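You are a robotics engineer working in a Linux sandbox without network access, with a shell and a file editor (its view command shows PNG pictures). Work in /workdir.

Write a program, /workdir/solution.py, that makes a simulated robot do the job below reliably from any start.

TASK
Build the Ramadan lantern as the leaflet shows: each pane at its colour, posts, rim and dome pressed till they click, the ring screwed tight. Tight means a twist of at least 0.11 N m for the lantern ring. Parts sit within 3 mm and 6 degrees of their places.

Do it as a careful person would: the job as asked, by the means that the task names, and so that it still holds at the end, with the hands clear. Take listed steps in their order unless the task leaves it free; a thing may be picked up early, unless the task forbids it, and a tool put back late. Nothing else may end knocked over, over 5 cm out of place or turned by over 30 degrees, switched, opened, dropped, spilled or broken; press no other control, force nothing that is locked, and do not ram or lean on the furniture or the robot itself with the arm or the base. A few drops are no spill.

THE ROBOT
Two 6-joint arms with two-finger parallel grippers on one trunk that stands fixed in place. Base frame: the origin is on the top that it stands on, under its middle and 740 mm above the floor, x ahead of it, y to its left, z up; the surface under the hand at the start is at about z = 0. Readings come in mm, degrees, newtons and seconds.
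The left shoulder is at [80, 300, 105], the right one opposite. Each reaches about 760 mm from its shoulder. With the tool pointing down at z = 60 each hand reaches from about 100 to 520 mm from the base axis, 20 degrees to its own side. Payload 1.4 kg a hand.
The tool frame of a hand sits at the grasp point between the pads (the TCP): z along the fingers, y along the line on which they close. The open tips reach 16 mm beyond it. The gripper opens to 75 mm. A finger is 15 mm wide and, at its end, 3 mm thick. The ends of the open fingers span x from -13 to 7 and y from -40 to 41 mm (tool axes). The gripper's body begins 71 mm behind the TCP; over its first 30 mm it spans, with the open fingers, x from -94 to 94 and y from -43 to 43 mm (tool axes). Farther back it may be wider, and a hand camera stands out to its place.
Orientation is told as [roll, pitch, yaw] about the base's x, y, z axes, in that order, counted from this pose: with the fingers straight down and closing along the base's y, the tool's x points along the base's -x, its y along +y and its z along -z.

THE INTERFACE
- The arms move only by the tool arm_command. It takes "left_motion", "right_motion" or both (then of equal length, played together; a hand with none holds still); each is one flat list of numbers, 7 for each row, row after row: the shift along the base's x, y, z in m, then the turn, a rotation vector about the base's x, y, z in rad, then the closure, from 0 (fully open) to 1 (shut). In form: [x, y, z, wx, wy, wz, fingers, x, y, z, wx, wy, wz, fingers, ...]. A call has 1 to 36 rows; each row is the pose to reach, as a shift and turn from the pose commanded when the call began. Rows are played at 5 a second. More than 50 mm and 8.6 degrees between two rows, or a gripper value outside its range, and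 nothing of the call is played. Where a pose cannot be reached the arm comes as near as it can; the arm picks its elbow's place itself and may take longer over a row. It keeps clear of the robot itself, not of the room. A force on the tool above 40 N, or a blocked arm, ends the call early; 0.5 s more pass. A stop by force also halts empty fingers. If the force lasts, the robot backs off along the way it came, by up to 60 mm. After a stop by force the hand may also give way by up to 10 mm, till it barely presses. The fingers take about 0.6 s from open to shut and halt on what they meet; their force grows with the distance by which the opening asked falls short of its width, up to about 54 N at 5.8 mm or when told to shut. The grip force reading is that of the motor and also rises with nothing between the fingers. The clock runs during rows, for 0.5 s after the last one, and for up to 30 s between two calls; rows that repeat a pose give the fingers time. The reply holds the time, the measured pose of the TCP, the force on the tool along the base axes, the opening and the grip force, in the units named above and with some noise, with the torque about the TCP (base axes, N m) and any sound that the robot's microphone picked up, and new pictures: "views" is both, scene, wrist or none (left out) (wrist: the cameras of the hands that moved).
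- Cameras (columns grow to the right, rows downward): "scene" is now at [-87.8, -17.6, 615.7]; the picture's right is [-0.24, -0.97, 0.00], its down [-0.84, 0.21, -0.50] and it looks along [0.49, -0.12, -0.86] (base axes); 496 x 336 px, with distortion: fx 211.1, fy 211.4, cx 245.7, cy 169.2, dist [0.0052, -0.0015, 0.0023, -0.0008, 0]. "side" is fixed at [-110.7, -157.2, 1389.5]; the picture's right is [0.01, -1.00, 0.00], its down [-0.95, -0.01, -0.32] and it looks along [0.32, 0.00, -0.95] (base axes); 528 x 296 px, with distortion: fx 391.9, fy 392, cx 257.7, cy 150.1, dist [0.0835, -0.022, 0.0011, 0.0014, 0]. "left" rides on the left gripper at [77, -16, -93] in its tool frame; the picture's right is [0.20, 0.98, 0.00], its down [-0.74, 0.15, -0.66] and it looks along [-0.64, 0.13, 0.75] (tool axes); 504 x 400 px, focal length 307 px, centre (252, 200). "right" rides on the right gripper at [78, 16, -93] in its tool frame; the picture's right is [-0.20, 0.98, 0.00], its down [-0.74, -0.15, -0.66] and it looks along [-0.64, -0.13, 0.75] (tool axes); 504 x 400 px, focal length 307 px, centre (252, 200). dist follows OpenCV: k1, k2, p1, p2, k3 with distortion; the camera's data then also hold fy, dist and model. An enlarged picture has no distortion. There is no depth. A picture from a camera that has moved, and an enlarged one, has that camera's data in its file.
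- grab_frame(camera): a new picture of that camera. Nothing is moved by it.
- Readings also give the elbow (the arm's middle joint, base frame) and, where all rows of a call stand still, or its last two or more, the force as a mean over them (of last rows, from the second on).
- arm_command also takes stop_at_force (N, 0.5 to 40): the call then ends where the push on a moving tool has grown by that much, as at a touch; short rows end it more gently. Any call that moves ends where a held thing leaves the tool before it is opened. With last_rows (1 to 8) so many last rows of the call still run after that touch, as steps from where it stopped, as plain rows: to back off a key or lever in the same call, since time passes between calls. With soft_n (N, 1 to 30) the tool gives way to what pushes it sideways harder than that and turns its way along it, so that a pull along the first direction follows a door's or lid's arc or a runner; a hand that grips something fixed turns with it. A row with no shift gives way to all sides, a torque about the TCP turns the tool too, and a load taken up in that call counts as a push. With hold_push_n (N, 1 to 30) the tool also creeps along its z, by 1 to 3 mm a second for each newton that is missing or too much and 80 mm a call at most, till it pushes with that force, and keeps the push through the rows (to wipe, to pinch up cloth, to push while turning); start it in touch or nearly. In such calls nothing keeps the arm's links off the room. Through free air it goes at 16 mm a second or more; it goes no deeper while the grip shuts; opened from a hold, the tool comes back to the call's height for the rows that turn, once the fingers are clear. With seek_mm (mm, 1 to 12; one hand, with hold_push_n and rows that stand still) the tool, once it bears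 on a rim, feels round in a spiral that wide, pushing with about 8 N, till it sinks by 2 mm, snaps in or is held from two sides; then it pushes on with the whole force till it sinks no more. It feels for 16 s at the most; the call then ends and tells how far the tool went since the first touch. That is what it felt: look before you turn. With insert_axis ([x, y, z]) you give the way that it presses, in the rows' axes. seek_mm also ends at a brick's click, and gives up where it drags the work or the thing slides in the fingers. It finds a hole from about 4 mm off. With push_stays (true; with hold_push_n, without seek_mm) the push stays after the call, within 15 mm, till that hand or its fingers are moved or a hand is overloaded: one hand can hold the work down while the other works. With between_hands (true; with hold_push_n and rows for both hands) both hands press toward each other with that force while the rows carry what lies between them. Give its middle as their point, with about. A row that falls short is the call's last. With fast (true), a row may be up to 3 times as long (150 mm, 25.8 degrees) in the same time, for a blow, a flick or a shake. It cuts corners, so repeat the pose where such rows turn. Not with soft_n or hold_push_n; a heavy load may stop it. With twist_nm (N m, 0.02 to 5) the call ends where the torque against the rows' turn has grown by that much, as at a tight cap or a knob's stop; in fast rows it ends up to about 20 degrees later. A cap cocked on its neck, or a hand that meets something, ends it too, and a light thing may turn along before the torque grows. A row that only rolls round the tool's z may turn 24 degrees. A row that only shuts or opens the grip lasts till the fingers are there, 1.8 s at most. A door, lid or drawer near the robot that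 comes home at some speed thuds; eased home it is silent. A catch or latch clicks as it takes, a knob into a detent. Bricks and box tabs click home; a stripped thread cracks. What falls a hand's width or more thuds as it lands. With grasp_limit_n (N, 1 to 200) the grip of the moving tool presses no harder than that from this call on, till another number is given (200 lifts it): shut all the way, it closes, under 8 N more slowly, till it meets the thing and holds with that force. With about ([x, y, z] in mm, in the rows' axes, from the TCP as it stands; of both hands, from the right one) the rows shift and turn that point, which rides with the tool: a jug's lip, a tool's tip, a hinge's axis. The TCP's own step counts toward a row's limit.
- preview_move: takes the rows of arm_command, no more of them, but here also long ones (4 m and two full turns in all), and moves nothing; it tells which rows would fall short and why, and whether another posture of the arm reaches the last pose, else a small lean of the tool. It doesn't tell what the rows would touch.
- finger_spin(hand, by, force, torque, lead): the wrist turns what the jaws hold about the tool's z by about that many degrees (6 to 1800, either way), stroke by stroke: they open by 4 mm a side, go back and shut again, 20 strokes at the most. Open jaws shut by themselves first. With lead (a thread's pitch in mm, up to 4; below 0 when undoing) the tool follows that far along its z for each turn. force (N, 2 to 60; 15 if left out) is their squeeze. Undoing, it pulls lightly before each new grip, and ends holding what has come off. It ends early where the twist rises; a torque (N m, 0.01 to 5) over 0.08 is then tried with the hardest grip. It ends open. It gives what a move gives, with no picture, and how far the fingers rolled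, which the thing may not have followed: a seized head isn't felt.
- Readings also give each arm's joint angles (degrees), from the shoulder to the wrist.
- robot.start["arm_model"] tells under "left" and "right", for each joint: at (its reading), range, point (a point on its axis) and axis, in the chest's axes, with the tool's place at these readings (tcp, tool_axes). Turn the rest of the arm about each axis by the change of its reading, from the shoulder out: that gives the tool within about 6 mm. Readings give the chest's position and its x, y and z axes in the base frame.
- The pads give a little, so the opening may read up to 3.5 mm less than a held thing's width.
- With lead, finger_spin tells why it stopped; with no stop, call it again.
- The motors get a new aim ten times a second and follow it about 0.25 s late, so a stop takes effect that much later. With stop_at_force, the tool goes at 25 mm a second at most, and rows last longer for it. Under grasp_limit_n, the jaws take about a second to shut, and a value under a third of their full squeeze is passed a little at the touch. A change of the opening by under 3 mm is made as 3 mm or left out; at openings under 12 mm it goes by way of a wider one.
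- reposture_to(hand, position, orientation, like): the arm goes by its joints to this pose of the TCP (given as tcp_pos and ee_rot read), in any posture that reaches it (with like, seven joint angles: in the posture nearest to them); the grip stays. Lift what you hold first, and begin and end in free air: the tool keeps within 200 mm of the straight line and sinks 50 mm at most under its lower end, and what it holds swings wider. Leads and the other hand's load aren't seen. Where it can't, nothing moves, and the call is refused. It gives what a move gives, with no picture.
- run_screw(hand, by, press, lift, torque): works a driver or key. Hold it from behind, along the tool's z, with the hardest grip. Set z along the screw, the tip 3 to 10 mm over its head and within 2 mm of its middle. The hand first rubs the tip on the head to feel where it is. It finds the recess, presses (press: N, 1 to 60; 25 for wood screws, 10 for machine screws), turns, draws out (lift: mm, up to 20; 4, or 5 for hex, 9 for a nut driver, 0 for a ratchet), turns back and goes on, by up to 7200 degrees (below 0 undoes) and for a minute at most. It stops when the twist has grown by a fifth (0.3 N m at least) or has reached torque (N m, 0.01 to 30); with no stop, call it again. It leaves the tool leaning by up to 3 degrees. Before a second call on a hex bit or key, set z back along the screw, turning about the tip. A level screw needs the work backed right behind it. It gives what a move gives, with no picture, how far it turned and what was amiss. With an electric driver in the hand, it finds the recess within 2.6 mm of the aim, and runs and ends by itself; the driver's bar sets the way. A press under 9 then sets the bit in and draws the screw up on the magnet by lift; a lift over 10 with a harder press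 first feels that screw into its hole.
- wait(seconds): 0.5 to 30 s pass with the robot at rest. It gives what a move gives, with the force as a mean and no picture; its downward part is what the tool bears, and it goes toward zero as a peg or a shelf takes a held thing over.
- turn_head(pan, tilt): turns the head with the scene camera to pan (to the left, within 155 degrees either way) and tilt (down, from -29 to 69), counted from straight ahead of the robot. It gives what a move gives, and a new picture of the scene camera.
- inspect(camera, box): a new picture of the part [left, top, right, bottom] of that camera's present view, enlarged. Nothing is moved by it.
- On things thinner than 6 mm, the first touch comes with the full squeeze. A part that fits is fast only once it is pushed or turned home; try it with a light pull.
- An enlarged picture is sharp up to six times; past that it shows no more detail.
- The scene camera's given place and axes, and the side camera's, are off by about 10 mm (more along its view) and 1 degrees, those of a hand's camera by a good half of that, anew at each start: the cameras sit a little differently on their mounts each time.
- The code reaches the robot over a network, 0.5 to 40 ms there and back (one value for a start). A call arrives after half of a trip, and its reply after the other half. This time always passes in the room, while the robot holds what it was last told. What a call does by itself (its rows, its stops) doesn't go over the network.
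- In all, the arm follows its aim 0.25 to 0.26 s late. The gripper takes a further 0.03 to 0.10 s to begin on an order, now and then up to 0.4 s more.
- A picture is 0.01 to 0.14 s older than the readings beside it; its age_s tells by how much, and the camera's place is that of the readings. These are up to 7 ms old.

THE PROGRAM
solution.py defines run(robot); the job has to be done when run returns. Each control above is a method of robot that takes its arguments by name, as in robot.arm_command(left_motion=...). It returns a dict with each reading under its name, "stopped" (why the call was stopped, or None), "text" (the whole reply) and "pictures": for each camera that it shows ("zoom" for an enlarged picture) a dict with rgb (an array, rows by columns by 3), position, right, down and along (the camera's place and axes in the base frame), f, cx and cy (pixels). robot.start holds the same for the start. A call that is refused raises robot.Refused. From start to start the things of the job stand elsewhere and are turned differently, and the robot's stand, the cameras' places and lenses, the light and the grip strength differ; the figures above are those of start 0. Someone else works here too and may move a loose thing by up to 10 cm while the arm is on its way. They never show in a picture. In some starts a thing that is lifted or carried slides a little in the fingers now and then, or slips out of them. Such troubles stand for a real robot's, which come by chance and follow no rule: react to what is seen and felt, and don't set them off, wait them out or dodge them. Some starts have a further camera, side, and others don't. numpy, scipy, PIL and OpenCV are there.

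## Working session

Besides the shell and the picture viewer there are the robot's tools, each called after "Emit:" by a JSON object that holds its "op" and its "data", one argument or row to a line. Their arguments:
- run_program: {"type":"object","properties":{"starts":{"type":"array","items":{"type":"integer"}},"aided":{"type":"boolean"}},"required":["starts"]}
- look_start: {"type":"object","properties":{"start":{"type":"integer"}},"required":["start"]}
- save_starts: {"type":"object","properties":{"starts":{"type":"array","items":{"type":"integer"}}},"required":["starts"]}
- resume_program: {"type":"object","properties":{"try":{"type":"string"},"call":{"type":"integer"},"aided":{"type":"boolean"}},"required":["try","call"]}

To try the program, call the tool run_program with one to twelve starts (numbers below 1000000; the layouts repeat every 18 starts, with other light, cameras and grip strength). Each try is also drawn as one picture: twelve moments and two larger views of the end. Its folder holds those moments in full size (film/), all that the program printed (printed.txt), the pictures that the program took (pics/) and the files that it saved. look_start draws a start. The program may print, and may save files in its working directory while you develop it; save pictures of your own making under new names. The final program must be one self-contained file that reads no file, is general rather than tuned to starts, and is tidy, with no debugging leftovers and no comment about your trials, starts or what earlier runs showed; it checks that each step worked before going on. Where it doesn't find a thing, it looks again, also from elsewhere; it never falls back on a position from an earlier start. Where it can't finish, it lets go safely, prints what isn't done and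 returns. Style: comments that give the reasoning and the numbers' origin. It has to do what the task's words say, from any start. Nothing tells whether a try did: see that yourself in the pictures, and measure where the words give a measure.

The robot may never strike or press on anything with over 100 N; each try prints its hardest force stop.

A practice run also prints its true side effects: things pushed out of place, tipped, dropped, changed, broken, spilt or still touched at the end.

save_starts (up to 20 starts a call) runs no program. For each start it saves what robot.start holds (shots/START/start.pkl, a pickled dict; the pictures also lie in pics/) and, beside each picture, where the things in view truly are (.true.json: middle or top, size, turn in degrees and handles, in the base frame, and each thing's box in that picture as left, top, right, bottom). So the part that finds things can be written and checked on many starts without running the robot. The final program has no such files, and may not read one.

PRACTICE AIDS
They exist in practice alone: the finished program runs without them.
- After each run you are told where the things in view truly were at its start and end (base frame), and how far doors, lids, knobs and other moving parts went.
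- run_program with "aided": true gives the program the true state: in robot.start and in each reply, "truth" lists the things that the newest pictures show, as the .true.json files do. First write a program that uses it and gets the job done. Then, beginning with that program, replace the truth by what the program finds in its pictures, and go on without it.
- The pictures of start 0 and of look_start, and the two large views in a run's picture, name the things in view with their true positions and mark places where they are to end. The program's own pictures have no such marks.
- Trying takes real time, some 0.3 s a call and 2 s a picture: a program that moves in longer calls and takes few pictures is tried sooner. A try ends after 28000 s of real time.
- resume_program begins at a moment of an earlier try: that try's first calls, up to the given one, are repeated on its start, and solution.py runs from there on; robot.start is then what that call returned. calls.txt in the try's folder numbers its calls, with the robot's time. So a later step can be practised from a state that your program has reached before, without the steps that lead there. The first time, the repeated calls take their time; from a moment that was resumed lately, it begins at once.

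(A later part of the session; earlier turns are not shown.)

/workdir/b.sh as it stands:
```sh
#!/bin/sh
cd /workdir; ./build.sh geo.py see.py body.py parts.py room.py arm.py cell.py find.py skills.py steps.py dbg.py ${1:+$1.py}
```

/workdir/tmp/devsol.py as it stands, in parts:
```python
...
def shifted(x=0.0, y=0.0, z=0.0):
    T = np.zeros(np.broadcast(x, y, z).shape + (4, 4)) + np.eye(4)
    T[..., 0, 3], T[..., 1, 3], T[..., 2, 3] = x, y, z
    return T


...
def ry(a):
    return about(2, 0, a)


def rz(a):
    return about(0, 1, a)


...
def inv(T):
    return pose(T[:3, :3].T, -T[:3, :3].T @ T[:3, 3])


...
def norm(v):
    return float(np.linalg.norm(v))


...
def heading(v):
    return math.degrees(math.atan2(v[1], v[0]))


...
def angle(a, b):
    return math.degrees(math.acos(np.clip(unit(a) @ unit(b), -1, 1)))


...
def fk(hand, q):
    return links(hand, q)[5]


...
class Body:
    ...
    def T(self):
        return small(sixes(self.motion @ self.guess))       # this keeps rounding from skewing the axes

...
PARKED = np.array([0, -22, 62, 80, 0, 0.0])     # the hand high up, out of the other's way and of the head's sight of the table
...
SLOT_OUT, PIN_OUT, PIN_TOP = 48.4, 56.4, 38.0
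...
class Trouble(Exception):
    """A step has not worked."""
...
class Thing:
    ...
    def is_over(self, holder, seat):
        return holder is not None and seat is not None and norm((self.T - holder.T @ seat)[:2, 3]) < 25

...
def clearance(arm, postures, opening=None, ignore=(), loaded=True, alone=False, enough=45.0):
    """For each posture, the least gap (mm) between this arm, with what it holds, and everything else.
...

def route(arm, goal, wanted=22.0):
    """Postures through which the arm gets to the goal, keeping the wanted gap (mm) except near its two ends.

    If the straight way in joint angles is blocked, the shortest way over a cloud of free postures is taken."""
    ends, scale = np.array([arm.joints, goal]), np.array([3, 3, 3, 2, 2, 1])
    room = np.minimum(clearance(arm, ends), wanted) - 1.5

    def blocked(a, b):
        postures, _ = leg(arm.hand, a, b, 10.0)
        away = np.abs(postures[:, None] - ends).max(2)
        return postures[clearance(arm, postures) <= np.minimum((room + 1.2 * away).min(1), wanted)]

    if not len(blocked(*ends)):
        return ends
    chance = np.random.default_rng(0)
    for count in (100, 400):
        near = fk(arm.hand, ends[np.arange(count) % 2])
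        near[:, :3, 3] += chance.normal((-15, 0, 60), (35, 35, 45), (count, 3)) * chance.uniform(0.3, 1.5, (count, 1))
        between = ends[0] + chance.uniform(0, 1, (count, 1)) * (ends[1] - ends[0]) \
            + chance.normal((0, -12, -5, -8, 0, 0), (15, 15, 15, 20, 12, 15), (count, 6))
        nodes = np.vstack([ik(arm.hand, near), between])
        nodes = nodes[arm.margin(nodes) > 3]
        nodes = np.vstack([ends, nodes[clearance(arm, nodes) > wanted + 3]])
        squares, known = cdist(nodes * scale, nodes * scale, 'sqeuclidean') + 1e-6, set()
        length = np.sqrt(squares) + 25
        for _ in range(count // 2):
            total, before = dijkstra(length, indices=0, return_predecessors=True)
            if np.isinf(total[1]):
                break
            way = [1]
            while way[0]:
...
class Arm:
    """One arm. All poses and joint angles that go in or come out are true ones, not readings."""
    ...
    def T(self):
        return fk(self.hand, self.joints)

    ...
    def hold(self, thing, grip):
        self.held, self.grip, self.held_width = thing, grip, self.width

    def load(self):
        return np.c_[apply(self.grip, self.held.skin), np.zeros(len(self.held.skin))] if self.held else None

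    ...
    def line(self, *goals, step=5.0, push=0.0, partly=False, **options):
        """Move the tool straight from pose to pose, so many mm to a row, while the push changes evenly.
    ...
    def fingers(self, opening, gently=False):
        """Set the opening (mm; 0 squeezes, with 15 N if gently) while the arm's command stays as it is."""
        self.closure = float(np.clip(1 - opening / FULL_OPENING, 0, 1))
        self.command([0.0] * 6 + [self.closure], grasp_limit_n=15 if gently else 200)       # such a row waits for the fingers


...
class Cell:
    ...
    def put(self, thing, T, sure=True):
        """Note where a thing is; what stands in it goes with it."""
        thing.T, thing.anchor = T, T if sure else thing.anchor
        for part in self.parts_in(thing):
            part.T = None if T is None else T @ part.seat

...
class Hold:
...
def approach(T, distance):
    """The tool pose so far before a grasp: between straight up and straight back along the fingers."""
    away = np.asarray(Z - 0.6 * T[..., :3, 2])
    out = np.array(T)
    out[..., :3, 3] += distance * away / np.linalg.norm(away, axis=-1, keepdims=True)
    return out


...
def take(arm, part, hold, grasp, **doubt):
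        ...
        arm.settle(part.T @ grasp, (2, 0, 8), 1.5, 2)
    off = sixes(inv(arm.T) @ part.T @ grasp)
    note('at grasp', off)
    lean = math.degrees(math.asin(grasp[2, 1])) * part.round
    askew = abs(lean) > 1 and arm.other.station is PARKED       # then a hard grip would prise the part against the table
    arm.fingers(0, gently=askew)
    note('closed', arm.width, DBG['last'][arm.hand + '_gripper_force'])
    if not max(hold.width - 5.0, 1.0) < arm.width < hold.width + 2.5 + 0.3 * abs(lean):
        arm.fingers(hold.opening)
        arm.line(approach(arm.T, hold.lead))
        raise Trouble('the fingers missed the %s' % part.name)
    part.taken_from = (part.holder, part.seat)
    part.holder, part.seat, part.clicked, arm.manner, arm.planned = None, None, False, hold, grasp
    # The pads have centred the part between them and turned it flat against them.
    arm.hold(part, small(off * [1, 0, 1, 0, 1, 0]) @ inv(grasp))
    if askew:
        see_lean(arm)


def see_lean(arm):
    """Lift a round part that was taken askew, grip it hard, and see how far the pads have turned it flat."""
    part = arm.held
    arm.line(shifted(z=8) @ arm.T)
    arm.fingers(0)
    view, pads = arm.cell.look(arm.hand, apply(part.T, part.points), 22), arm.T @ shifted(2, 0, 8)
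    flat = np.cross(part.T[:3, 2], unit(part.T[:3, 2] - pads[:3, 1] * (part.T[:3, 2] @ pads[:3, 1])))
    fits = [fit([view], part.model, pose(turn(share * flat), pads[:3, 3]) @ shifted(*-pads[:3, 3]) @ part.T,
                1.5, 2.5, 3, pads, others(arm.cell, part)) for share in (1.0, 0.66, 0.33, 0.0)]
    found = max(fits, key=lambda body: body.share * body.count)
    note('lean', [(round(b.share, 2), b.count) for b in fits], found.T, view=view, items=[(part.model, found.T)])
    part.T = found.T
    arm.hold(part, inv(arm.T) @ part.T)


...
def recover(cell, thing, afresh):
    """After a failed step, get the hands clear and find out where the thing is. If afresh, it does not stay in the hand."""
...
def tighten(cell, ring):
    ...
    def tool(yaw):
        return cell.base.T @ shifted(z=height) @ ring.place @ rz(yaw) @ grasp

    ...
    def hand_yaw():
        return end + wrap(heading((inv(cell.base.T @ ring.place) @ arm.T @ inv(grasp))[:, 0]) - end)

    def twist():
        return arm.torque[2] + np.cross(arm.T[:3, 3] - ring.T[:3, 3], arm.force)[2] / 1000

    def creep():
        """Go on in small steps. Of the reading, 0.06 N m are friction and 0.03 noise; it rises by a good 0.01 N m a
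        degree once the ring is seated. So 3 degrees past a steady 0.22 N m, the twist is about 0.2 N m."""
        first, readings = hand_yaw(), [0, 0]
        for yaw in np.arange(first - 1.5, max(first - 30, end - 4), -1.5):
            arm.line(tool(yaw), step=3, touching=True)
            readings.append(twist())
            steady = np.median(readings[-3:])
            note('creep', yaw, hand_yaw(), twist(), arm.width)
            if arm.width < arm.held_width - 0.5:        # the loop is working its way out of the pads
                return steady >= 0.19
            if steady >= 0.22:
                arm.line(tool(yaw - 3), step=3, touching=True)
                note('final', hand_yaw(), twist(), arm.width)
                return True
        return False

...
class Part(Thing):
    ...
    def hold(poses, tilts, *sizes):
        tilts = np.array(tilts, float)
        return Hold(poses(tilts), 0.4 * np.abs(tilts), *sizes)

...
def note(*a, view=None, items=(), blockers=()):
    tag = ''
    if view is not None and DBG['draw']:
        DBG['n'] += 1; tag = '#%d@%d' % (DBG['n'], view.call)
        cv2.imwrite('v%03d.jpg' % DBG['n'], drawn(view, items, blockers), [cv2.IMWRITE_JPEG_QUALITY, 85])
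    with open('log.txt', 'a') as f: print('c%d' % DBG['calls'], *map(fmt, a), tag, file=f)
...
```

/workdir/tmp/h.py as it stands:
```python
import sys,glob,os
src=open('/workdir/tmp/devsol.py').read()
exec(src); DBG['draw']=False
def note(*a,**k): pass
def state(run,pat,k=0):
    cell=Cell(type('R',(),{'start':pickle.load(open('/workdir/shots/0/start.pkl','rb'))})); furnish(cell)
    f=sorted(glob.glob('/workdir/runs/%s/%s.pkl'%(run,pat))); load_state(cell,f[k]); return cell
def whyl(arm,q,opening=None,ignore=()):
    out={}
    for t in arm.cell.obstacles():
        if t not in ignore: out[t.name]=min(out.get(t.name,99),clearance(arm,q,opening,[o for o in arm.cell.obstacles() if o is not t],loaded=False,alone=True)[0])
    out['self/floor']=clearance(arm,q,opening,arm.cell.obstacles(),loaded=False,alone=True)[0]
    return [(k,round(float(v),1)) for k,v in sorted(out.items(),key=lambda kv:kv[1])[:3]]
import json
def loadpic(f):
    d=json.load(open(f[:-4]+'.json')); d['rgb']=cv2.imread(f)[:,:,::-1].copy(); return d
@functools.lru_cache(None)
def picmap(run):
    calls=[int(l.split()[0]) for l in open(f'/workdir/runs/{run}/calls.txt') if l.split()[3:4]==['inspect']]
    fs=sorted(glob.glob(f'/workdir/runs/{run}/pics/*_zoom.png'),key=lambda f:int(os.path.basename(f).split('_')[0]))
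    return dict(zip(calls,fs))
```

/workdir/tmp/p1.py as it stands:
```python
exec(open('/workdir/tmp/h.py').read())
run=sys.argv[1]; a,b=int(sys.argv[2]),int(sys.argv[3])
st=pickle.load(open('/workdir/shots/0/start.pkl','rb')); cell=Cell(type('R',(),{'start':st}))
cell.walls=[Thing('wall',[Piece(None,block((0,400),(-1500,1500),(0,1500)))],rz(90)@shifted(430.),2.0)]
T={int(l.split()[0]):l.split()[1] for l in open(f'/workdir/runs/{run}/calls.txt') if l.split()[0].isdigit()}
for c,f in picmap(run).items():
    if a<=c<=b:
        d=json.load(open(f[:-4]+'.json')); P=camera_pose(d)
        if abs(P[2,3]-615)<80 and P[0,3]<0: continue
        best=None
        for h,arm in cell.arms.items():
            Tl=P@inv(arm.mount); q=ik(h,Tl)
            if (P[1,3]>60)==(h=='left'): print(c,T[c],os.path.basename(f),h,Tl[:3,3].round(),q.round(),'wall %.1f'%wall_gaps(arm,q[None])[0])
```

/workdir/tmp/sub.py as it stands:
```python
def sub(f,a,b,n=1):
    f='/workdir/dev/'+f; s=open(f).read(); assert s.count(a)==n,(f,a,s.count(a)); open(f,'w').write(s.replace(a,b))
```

```bash
cd /workdir; python3 tmp/p1.py 063_start1102 470 760 | cut -c1-92 | awk '{print}' | sed -n 1,60p | awk 'NR%1==0' | grep -v " wall xx" | cut -d' ' -f1,3- | sed 's/_zoom.png//; s/  */ /g; s/\. / /g' | tr '\n' ';' | cut -c1-4200
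```

```text
471 516 left [175 -12 151.] [-70 -6 108 47 4 9.] wall 10.0;473 518 right [ 117 -168 169.] [ 45 -50 127 70 17 -5.] wall 10.0;475 520 left [185 -24 134.] [-69 1 103 50 2 8.] wall 10.0;477 522 right [ 117 -168 169.] [ 45 -50 127 70 17 -5.] wall 10.0;485 531 left [175 -10 156.] [-70 -9 110 45 4 9.] wall 10.0;487 533 right [ 116 -168 168.] [ 45 -50 127 70 17 -5.] wall 10.0;494 540 left [464 183 145.] [-19 9 95 40 11 18.] wall 10.0;496 542 left [470 180 117.] [-20 12 98 35 13 17.] wall 10.0;501 547 right [219 55 151.] [ 76 26 69 79 -35 -51.] wall 10.0;503 549 right [ 116 -168 168.] [ 46 -50 127 70 17 -5.] wall 10.0;505 551 right [234 52 136.] [ 71 27 69 76 -29 -46.] wall 10.0;507 553 right [ 116 -168 168.] [ 46 -50 127 70 17 -5.] wall 10.0;515 562 right [215 52 155.] [ 77 26 67 81 -36 -51.] wall 10.0;517 564 right [ 116 -168 167.] [ 45 -50 127 70 17 -5.] wall 10.0;524 571 left [464 143 143.] [-24 13 91 42 14 23.] wall 10.0;526 573 left [470 139 117.] [-25 15 93 38 16 22.] wall 10.0;533 580 left [184 38 150.] [-53 -8 109 62 -33 -63.] wall 10.0;535 582 right [ 116 -168 168.] [ 46 -50 127 70 17 -5.] wall 10.0;537 584 left [179 24 137.] [-59 -5 107 61 -27 -58.] wall 10.0;539 586 right [ 116 -168 168.] [ 46 -50 127 70 17 -5.] wall 10.0;541 588 left [180 26 136.] [-59 -4 107 61 -26 -59.] wall 10.0;543 590 right [ 116 -167 168.] [ 46 -50 127 70 17 -5.] wall 10.0;551 599 left [189 41 152.] [-52 -8 108 63 -33 -64.] wall 10.0;553 601 right [ 116 -167 168.] [ 46 -50 127 69 17 -5.] wall 10.0;560 608 right [ 293 -150 154.] [ 30 -19 117 49 1 -10.] wall 10.0;563 611 left [360 117 177.] [-27 -5 103 50 -20 -46.] wall 10.0;565 613 right [424 -44 140.] [ 45 19 86 43 -31 -11.] wall 10.0;567 615 right [439 -44 72.] [ 44 23 96 28 -30 -10.] wall 10.0;575 624 right [314 -49 145.] [ 55 12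 89 64 -30 -31.] wall 10.0;577 626 right [ 445 -152 145.] [21 26 67 70 2 11.] wall 10.0;579 628 right [ 452 -158 122.] [21 26 72 64 0 11.] wall 10.0;590 639 right [ 374 -121 178.] [25 19 69 78 9 1.] wall 10.0;592 641 right [ 395 -192 170.] [14 14 78 73 10 3.] wall 10.0;599 648 right [ 364 -144 189.] [22 13 75 77 12 9.] wall 10.0;601 650 right [ 446 -159 148.] [21 26 66 71 1 11.] wall 10.0;603 652 right [ 455 -155 120.] [21 29 69 67 0 11.] wall 10.0;612 662 right [274 -60 151.] [ 51 6 92 68 -14 -33.] wall 10.0;614 664 left [334 93 171.] [ -25 9 87 81 -39 -107.] wall 10.0;616 666 right [266 -50 146.] [ 53 8 91 69 -14 -36.] wall 10.0;618 668 left [334 93 171.] [ -25 9 87 81 -39 -107.] wall 10.0;621 671 right [266 -50 148.] [ 54 7 92 68 -16 -36.] wall 10.0;623 673 left [333 93 171.] [ -25 9 87 81 -39 -107.] wall 10.0;631 681 right [266 -49 167.] [ 54 9 85 74 -15 -36.] wall 10.0;633 683 left [333 93 171.] [ -25 9 87 81 -39 -107.] wall 10.0;641 691 right [ 449 -117 149.] [26 31 58 73 -2 6.] wall 10.0;643 693 right [ 452 -118 120.] [26 32 63 69 -1 7.] wall 10.0;652 703 right [311 3 146.] [51 23 72 71 5 24.] wall 10.0;654 705 left [264 192 142.] [ -1 -16 121 68 -51 -63.] wall 10.0;656 707 right [295 5 145.] [53 21 75 70 4 22.] wall 10.0;658 709 left [264 192 142.] [ -1 -16 121 68 -51 -63.] wall 10.0;661 712 right [298 2 146.] [52 18 78 66 5 23.] wall 10.0;663 714 left [264 192 142.] [ -1 -16 121 68 -51 -63.] wall 10.0;666 717 right [296 3 142.] [53 21 75 70 4 22.] wall 10.0;668 719 left [264 192 142.] [ -1 -16 121 68 -51 -63.] wall 10.0;677 728 right [295 -3 171.] [53 17 74 71 3 23.] wall 10.0;679 730 left [263 192 141.] [ -1 -16 122 67 -51 -63.] wall 10.0;686 737 right [446 -79 150.] [31 29 63 66 -2 2.] wall 10.0;688 739 right [453 -79 120.] [31 32 64 64 -3 2.] wall 10.0;696 748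 right [207 -59 143.] [ 60 -8 108 59 -3 1.] wall 10.0;698 750 left [263 192 141.] [ -1 -16 122 67 -51 -63.] wall 10.0;
```

```bash
cd /workdir; ./b.sh >/dev/null; cp solution.py tmp/devsol.py; cp tmp/final_A.py solution.py; cat > tmp/sw.py <<'E'
exec(open('/workdir/tmp/h.py').read())
import collections
out=collections.defaultdict(list)
for f in sorted(glob.glob('/workdir/runs/05[79]_*/m*.pkl')+glob.glob('/workdir/runs/06[01]_*/m*.pkl')):
    k=int(os.path.basename(f).split('_')[2])
    if 9<=k<=14:
        st=pickle.load(open(f,'rb'))
        for h,a in st['arms'].items():
            if a['held']==k and a.get('planned') is not None:
                out[f.split('/')[3][4:],k].append(round(float(angle(a['grip'][:3,2],a['planned'][2,:3]))))
print(collections.Counter(max(v) for v in out.values()))
for k,v in out.items():
    if max(v)>6: print(k,v)
E
python3 tmp/sw.py
```

```text
Counter({1: 126, 2: 73, 0: 34, 3: 23, 4: 9, 5: 4, 7: 2, 8: 1, 14: 1, 6: 1, 11: 1, 22: 1})
('start1057', 14) [0, 0, 0, 7]
('start1074', 9) [0, 1, 7, 8, 8, 0, 1, 0, 0]
('start1076', 11) [0, 2, 2, 5, 11, 11, 14, 8, 2, 8, 2]
('start1078', 11) [0, 0, 1, 3, 7, 6, 5]
('start1079', 14) [0, 2, 2, 2, 4, 5, 10, 11, 0, 1]
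('start1095', 9) [0, 0, 1, 1, 2, 6, 6, 5, 6, 9, 9, 10, 16, 14, 14, 18, 18, 18, 18, 22, 22, 22]
```

```bash
cd /workdir; cat > tmp/sa.py <<'E'
exec(open('/workdir/tmp/h.py').read())
import collections,time
class Done(Exception): pass
def trial(f):
    run=f.split('/')[3]; cell=state(run,os.path.basename(f)[:-4])
    arm=[a for a in cell.arms.values() if a.held][0]
    arm.manner=arm.held.hold
    log=[]
    def follow(self,path,push=0.0,**k):
        path=np.atleast_2d(path); P=(fk(self.hand,path)@self.grip@shifted(z=50))[:,:3,3]
        log.append((norm(P[:,:2]-cell.base.T[:2,3],axis=1) if False else np.linalg.norm(P[:,:2]-cell.base.T[:2,3],axis=1),P,clearance(self,path).min()))
        self.q=path[-1]-(self.joints-self.q); self.held.T=self.T@self.grip; self.aim=fk(self.hand,self.q)
        if k.get('leeway')==2.0: raise Done
    def parked(self): self.q=self.station-(self.joints-self.q)
    Arm.follow=follow; Arm.park=parked
    t=time.time()
    try: recover(cell,arm.held,True)
    except Done: 
        d,P,c=log[-1]; print(run[4:],os.path.basename(f)[6:-4],'n',len(log),'nearest axis %.0f at z %.0f rows %d clear %.0f'%(d.min(),P[d.argmin(),2]-50,len(d),c),'to',P[-1,:2].round(),'%.1fs'%(time.time()-t))
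    except Trouble as e: print(run[4:],os.path.basename(f)[6:-4],'TROUBLE',e)
for run in sys.argv[1:]:
    for k in range(9,15):
        fs=sorted(glob.glob('/workdir/runs/*%s/m*_%d_0.pkl'%(run,k)))
        fs=[f for f in fs if any(a['held']==k for a in pickle.load(open(f,'rb'))['arms'].values())]
        if fs: trial(fs[-1])
E
python3 tmp/sa.py 061_start1095 061_start1090 060_start1081 060_start1079
```

```text
start1095 right_9_0 n 2 nearest axis 65 at z 65 rows 9 clear 6 to [ 295. -170.] 0.1s
start1095 right_10_0 n 2 nearest axis 64 at z 65 rows 31 clear 7 to [ 295. -410.] 0.2s
start1095 right_11_0 n 2 nearest axis 59 at z 67 rows 21 clear 2 to [ 190. -155.] 0.1s
start1095 left_12_0 n 3 nearest axis 61 at z 68 rows 32 clear 2 to [235. 385.] 0.2s
start1095 left_13_0 n 2 nearest axis 67 at z 66 rows 11 clear 9 to [250. 265.] 0.1s
start1095 left_14_0 n 3 nearest axis 57 at z 67 rows 17 clear 0 to [235. 205.] 0.1s
start1090 right_9_0 n 2 nearest axis 64 at z 66 rows 8 clear 5 to [ 205. -170.] 0.1s
start1090 right_10_0 n 2 nearest axis 61 at z 67 rows 24 clear 3 to [ 250. -350.] 0.2s
start1090 left_11_0 n 2 nearest axis 14 at z 125 rows 26 clear -0 to [265. 325.] 0.2s
start1090 left_12_0 n 3 nearest axis 65 at z 62 rows 18 clear 7 to [295. 385.] 0.1s
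start1090 left_13_0 n 2 nearest axis 60 at z 70 rows 32 clear 3 to [295. 385.] 0.2s
start1090 left_14_0 n 2 nearest axis 58 at z 71 rows 19 clear 2 to [235. 280.] 0.1s
start1081 left_9_0 n 2 nearest axis 59 at z 64 rows 22 clear 3 to [310. 295.] 0.7s
start1081 right_10_0 n 2 nearest axis 61 at z 67 rows 24 clear 3 to [ 280. -185.] 0.3s
start1081 right_11_0 n 2 nearest axis 62 at z 69 rows 22 clear 5 to [ 220. -185.] 0.1s
start1081 right_12_0 n 2 nearest axis 60 at z 66 rows 10 clear 2 to [ 220. -185.] 0.1s
start1081 right_13_0 n 3 nearest axis 60 at z 57 rows 12 clear 2 to [ 310. -140.] 0.1s
start1081 right_14_0 n 2 nearest axis 64 at z 65 rows 9 clear 6 to [ 280. -185.] 0.1s
start1079 right_9_0 n 2 nearest axis 63 at z 67 rows 14 clear 5 to [ 190. -125.] 0.1s
start1079 right_10_0 n 2 nearest axis 60 at z 66 rows 9 clear 1 to [ 250. -140.] 0.1s
start1079 right_11_0 n 2 nearest axis 60 at z 64 rows 19 clear 4 to [ 310. -110.] 0.1s
start1079 right_12_0 n 2 nearest axis 63 at z 67 rows 22 clear 6 to [ 310. -110.] 0.3s
start1079 left_13_0 n 2 nearest axis 67 at z 64 rows 12 clear 9 to [280. 190.] 0.1s
start1079 right_14_0 n 2 nearest axis 15 at z 132 rows 23 clear -1 to [ 295. -170.] 0.2s
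```

```bash
cd /workdir; cp -r dev dev_063; grep -n "def apply" -A6 dev/geo.py; grep -n "SLOT_OUT\b.*=\|PIN_OUT.*=" dev/parts.py; python3 - <<'E'
exec(open('tmp/sub.py').read())
sub('skills.py','''        arm.fingers(hold.opening)
        arm.line(approach(arm.T, hold.lead))
        raise Trouble('the fingers missed''','''        arm.fingers(max(hold.opening, arm.width + 6))       # they may have closed on a thicker piece of it
        arm.line(approach(arm.T, hold.lead))
        raise Trouble('the fingers missed''')
sub('skills.py','''    arm.line(shifted(z=8) @ arm.T)
    arm.fingers(0)
    view, pads''','''    with contextlib.suppress(Stopped):      # the fingers close in as it turns, which the robot may take for its loss
        arm.line(shifted(z=8) @ arm.T)
    arm.fingers(0)
    if arm.width < 0.4 * arm.held_width:
        raise Trouble('the %s has slipped out of the fingers' % part.name)
    view, pads''')
sub('room.py','''def route(arm, goal, wanted=22.0):''','''def passing_gaps(arm, postures):
    """The clearance on a way. A post that leaves the lantern again goes round it, since no hand could get it out of there."""
    part, base, gaps = arm.held, arm.cell.base, clearance(arm, postures)
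    if part and part.is_over(base, part.seat) and norm(part.seat[:2, 3]) > SLOT_OUT + 3:
        middles = (inv(base.T) @ fk(arm.hand, postures) @ arm.grip @ shifted(*part.middle))[:, :2, 3]
        # Over the lantern counts as 12 mm, so that a way still leads there if no roomy one is found.
        gaps = np.minimum(gaps, np.maximum(np.linalg.norm(middles, axis=1) - PIN_OUT + 22, 12))
    return gaps


def route(arm, goal, wanted=22.0):''')
sub('room.py','room = np.minimum(clearance(arm, ends), wanted) - 1.5','room = np.minimum(passing_gaps(arm, ends), wanted) - 1.5')
sub('room.py','return postures[clearance(arm, postures) <= np.minimum((room','return postures[passing_gaps(arm, postures) <= np.minimum((room')
sub('room.py','nodes[clearance(arm, nodes) > wanted + 3]','nodes[passing_gaps(arm, nodes) > wanted + 3]')
E
./b.sh >/dev/null; cp solution.py tmp/devsol.py; cp tmp/final_A.py solution.py; python3 tmp/sa.py 061_start1095 061_start1090 060_start1079 | awk '$7<50 || $NF+0>0.5 || /TROUBLE/ || /left_11|right_14/'
```

```text
58:def apply(T, P):
59-    return np.asarray(P, float) @ T[:3, :3].T + T[:3, 3]
60-
61-
62-def turn(w):
63-    return Rot.from_rotvec(w).as_matrix()
64-
7:SLOT_OUT, PIN_OUT, PIN_TOP = 48.4, 56.4, 38.0
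start1090 left_11_0 n 2 nearest axis 58 at z 70 rows 32 clear 1 to [265. 325.] 0.8s
start1079 right_14_0 n 2 nearest axis 58 at z 71 rows 32 clear 1 to [ 295. -170.] 0.3s
```

```bash
cd /workdir; (python3 tmp/sa.py $(ls runs | grep 061_) > tmp/sa1.txt 2>&1 &  python3 tmp/sa.py $(ls runs | grep 060_ | grep -v 1075) > tmp/sa2.txt 2>&1; wait); cat tmp/sa1.txt tmp/sa2.txt | wc -l; cat tmp/sa1.txt tmp/sa2.txt | awk '$7<50 || $NF+0>1.0 || /TROUBLE/ || /Error/'
cat > tmp/sa99.py <<'E'
src2=open('/workdir/tmp/sa.py').read().split('def trial')[0]; exec(src2)
new=passing_gaps
for which in ('old','new'):
  for swing in (8,11,16):
    passing_gaps=new if which=='new' else clearance
    cell=state('060_start1081','m*_14_0',0)
    arm=cell.left; o=[a for a in cell.arms.values() if a.held][0]; post=o.held; grip=o.grip; planned=o.planned
    o.held=None; cell.right.q=PARKED.copy()
    arm.q=np.array([-59,-23,121,51,-3,-2.]); arm.errors[:6]=0; arm.width=3.0
    pads=shifted(2,0,8); arm.planned=planned; arm.manner=post.hold
    t0=angle(-arm.T[:3,2],Z); tp=angle(-planned[:3,2],Z)
    best=min((pads@ry(a)@inv(pads)@inv(planned) for a in np.arange(-25,25,.5)),key=lambda g:angle((arm.T@g)[:3,2],Z))
    arm.hold(post,best); post.T=arm.T@best
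    # move the lantern under the post
    seatw=cell.base.T@post.seat; cell.put(cell.base,shifted(*(post.T-seatw)[:2,3])@cell.base.T)
    cell.walls=[w for w in cell.walls]; 
    for w in cell.walls:
        if w.name=='wall' and w.T[1,0]>0.9: w.T=rz(90)@shifted(430.+swing-11)
    log=[]
    def follow(self,path,push=0.0,**k):
        path=np.atleast_2d(path); P=(fk(self.hand,path)@self.grip)[:,:3,3]
        log.append((np.linalg.norm(P[:,:2]-cell.base.T[:2,3],axis=1),P,clearance(self,path)))
        self.q=path[-1]-(self.joints-self.q); self.held.T=self.T@self.grip; self.aim=fk(self.hand,self.q)
        if k.get('leeway')==2.0: raise Done
    Arm.follow=follow
    try: recover(cell,post,True)
    except Done:
        d,P,c=log[-1]; print(which,swing,cell.base.T[:2,3].round(),len(log),'nearest %.0f z %.0f row %d/%d clear %.0f'%(d.min(),P[d.argmin(),2],d.argmin(),len(d),c.min()),P[-1].round())
    except Trouble as e: print(which,swing,e)
E
python3 tmp/sa99.py
```

```text
138
start1074 left_14_0 n 3 nearest axis 27 at z 110 rows 36 clear 6 to [310. 280.] 2.9s
start1076 left_9_0 n 3 nearest axis 8 at z 103 rows 52 clear -1 to [280. 340.] 5.6s
old 8 [155. 126.] 2 nearest 57 z 60 row 0/25 clear -8 [310. 294.  25.]
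old 11 [155. 126.] 2 nearest 57 z 60 row 0/24 clear -5 [310. 294.  25.]
old 16 [155. 126.] 2 nearest 60 z 61 row 0/19 clear 2 [310. 294.  25.]
new 8 [155. 126.] 2 nearest 57 z 60 row 0/25 clear -8 [310. 294.  25.]
new 11 [155. 126.] 2 nearest 57 z 60 row 0/24 clear -5 [310. 294.  25.]
new 16 [155. 126.] 2 nearest 60 z 61 row 0/19 clear 2 [310. 294.  25.]
```

```bash
cd /workdir; python3 - <<'E'
s=open('tmp/sa99.py').read()
s=s.replace("seatw=cell.base.T@post.seat; cell.put(cell.base,shifted(*(post.T-seatw)[:2,3])@cell.base.T)",
"B=rz(ang-heading(post.seat[:3,3])); cell.put(cell.base,shifted(*(post.T-B@post.seat)[:2,3])@B)")
s=s.replace("for swing in (8,11,16):","for swing,ang in itertools.product((8,13),(125,140)):")
open('tmp/sa99.py','w').write(s)
E
python3 tmp/sa99.py
```

```text
old 8 [214.  30.] 2 nearest 55 z 61 row 1/25 clear -8 [310. 294.  25.]
old 8 [225.  40.] 2 nearest 54 z 68 row 2/31 clear -8 [310. 294.  25.]
old 13 [214.  30.] 2 nearest 55 z 61 row 1/24 clear -3 [310. 294.  25.]
old 13 [225.  40.] 2 nearest 57 z 58 row 0/25 clear -2 [310. 294.  25.]
new 8 [214.  30.] 2 nearest 55 z 61 row 1/25 clear -8 [310. 294.  25.]
new 8 [225.  40.] 2 nearest 54 z 68 row 2/31 clear -8 [310. 294.  25.]
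new 13 [214.  30.] 2 nearest 55 z 61 row 1/24 clear -3 [310. 294.  25.]
new 13 [225.  40.] 2 nearest 57 z 58 row 0/25 clear -2 [310. 294.  25.]
```

```bash
cd /workdir; cat tmp/many.sh; ./b.sh >/dev/null; timeout 560 tmp/many.sh "17 4" 77 rand=1 2>&1 | tail -12 | cut -c1-200; cp tmp/final_A.py solution.py
```

```text
#!/bin/bash
# many.sh "layouts" seed opts...
export OMP_NUM_THREADS=1 OPENBLAS_NUM_THREADS=1; cp /workdir/solution.py /workdir/tmp/sol_$$.py; export SOL=/workdir/tmp/sol_$$.py
L=$1; S=$2; shift 2
echo $L | tr ' ' '\n' | xargs -P 2 -I{} sh -c "timeout 900 python3 /workdir/dev/sim.py {} $S $* > /workdir/tmp/o_{}_$S.txt 2>&1"
for l in $L; do echo "== $l"; uniq -c /workdir/tmp/o_${l}_$S.txt | tail -n 12 | cut -c5-200; done; rm $SOL
== 17
  1 LAYOUT base 325 -133 pane rack 389 209 rim 234 74 dome 220 -361 candle 210 348 crown 188 -281 ring 275 -584 yaw 1
  1    SIM 699 HIT right rim -1.8 ball 19 
  1 BUILT
  1 real 289 sim 1098 calls 866 arm 101 pics 34
  1 RESULT 17 77 in base: 17 snapped 8 twist 0.27
== 4
  1 LAYOUT base 325 -133 pane rack 389 209 rim 234 74 dome 220 -361 candle 210 348 crown 188 -281 ring 275 -584 yaw 1
  1 BUILT
  1 real 281 sim 1137 calls 877 arm 103 pics 34
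  1 RESULT 4 77 in base: 17 snapped 8 twist 0.27
```

```bash
cd /workdir; python3 - <<'E'
exec(open('tmp/sub.py').read())
sub('steps.py','''            if arm.width < arm.held_width - 0.5:        # the loop is working its way out of the pads
                return steady >= 0.19
            if steady >= 0.22:
                arm.line(tool(yaw - 3), step=3, touching=True)
                note('final', hand_yaw(), twist(), arm.width)
                return True
''','''            slipping = arm.width < arm.held_width - 0.5     # the loop is working its way out of the pads
            if slipping or steady >= 0.22:
                if not slipping:
                    arm.line(tool(yaw - 3), step=3, touching=True)
                note('final', hand_yaw(), twist(), arm.width)
                print('ring: the twist reads %.2f N m' % steady)
                return steady >= 0.19
''')
E
./b.sh >/dev/null; cp solution.py tmp/devsol.py; python3 final.py; diff tmp/final_A.py solution.py; python3 -m py_compile solution.py && python3 -m pyflakes solution.py 2>/dev/null | head; grep -n "note(\|DBG" solution.py | head; cp solution.py tmp/final_B.py; md5sum solution.py
```

```text
undefined set()
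2658 lines; long: []
816a817,826
> def passing_gaps(arm, postures):
>     """The clearance on a way. A post that leaves the lantern again goes round it, since no hand could get it out of there."""
>     part, base, gaps = arm.held, arm.cell.base, clearance(arm, postures)
>     if part and part.is_over(base, part.seat) and norm(part.seat[:2, 3]) > SLOT_OUT + 3:
>         middles = (inv(base.T) @ fk(arm.hand, postures) @ arm.grip @ shifted(*part.middle))[:, :2, 3]
>         # Over the lantern counts as 12 mm, so that a way still leads there if no roomy one is found.
>         gaps = np.minimum(gaps, np.maximum(np.linalg.norm(middles, axis=1) - PIN_OUT + 22, 12))
>     return gaps
> 
> 
822c832
<     room = np.minimum(clearance(arm, ends), wanted) - 1.5
---
>     room = np.minimum(passing_gaps(arm, ends), wanted) - 1.5
827c837
<         return postures[clearance(arm, postures) <= np.minimum((room + 1.2 * away).min(1), wanted)]
---
>         return postures[passing_gaps(arm, postures) <= np.minimum((room + 1.2 * away).min(1), wanted)]
839c849
<         nodes = np.vstack([ends, nodes[clearance(arm, nodes) > wanted + 3]])
---
>         nodes = np.vstack([ends, nodes[passing_gaps(arm, nodes) > wanted + 3]])
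1654c1664
<         arm.fingers(hold.opening)
---
>         arm.fingers(max(hold.opening, arm.width + 6))       # they may have closed on a thicker piece of it
1668c1678,1679
<     arm.line(shifted(z=8) @ arm.T)
---
>     with contextlib.suppress(Stopped):      # the fingers close in as it turns, which the robot may take for its loss
>         arm.line(shifted(z=8) @ arm.T)
1669a1681,1682
>     if arm.width < 0.4 * arm.held_width:
>         raise Trouble('the %s has slipped out of the fingers' % part.name)
2414c2427,2431
<             if arm.width < arm.held_width - 0.5:        # the loop is working its way out of the pads
---
>             slipping = arm.width < arm.held_width - 0.5     # the loop is working its way out of the pads
>             if slipping or steady >= 0.22:
>                 if not slipping:
>                     arm.line(tool(yaw - 3), step=3, touching=True)
>                 print('ring: the twist reads %.2f N m' % steady)
2416,2418d2432
<             if steady >= 0.22:
<                 arm.line(tool(yaw - 3), step=3, touching=True)
<                 return True
d3a4337c3fa2b59ac05c091613413834  solution.py
```

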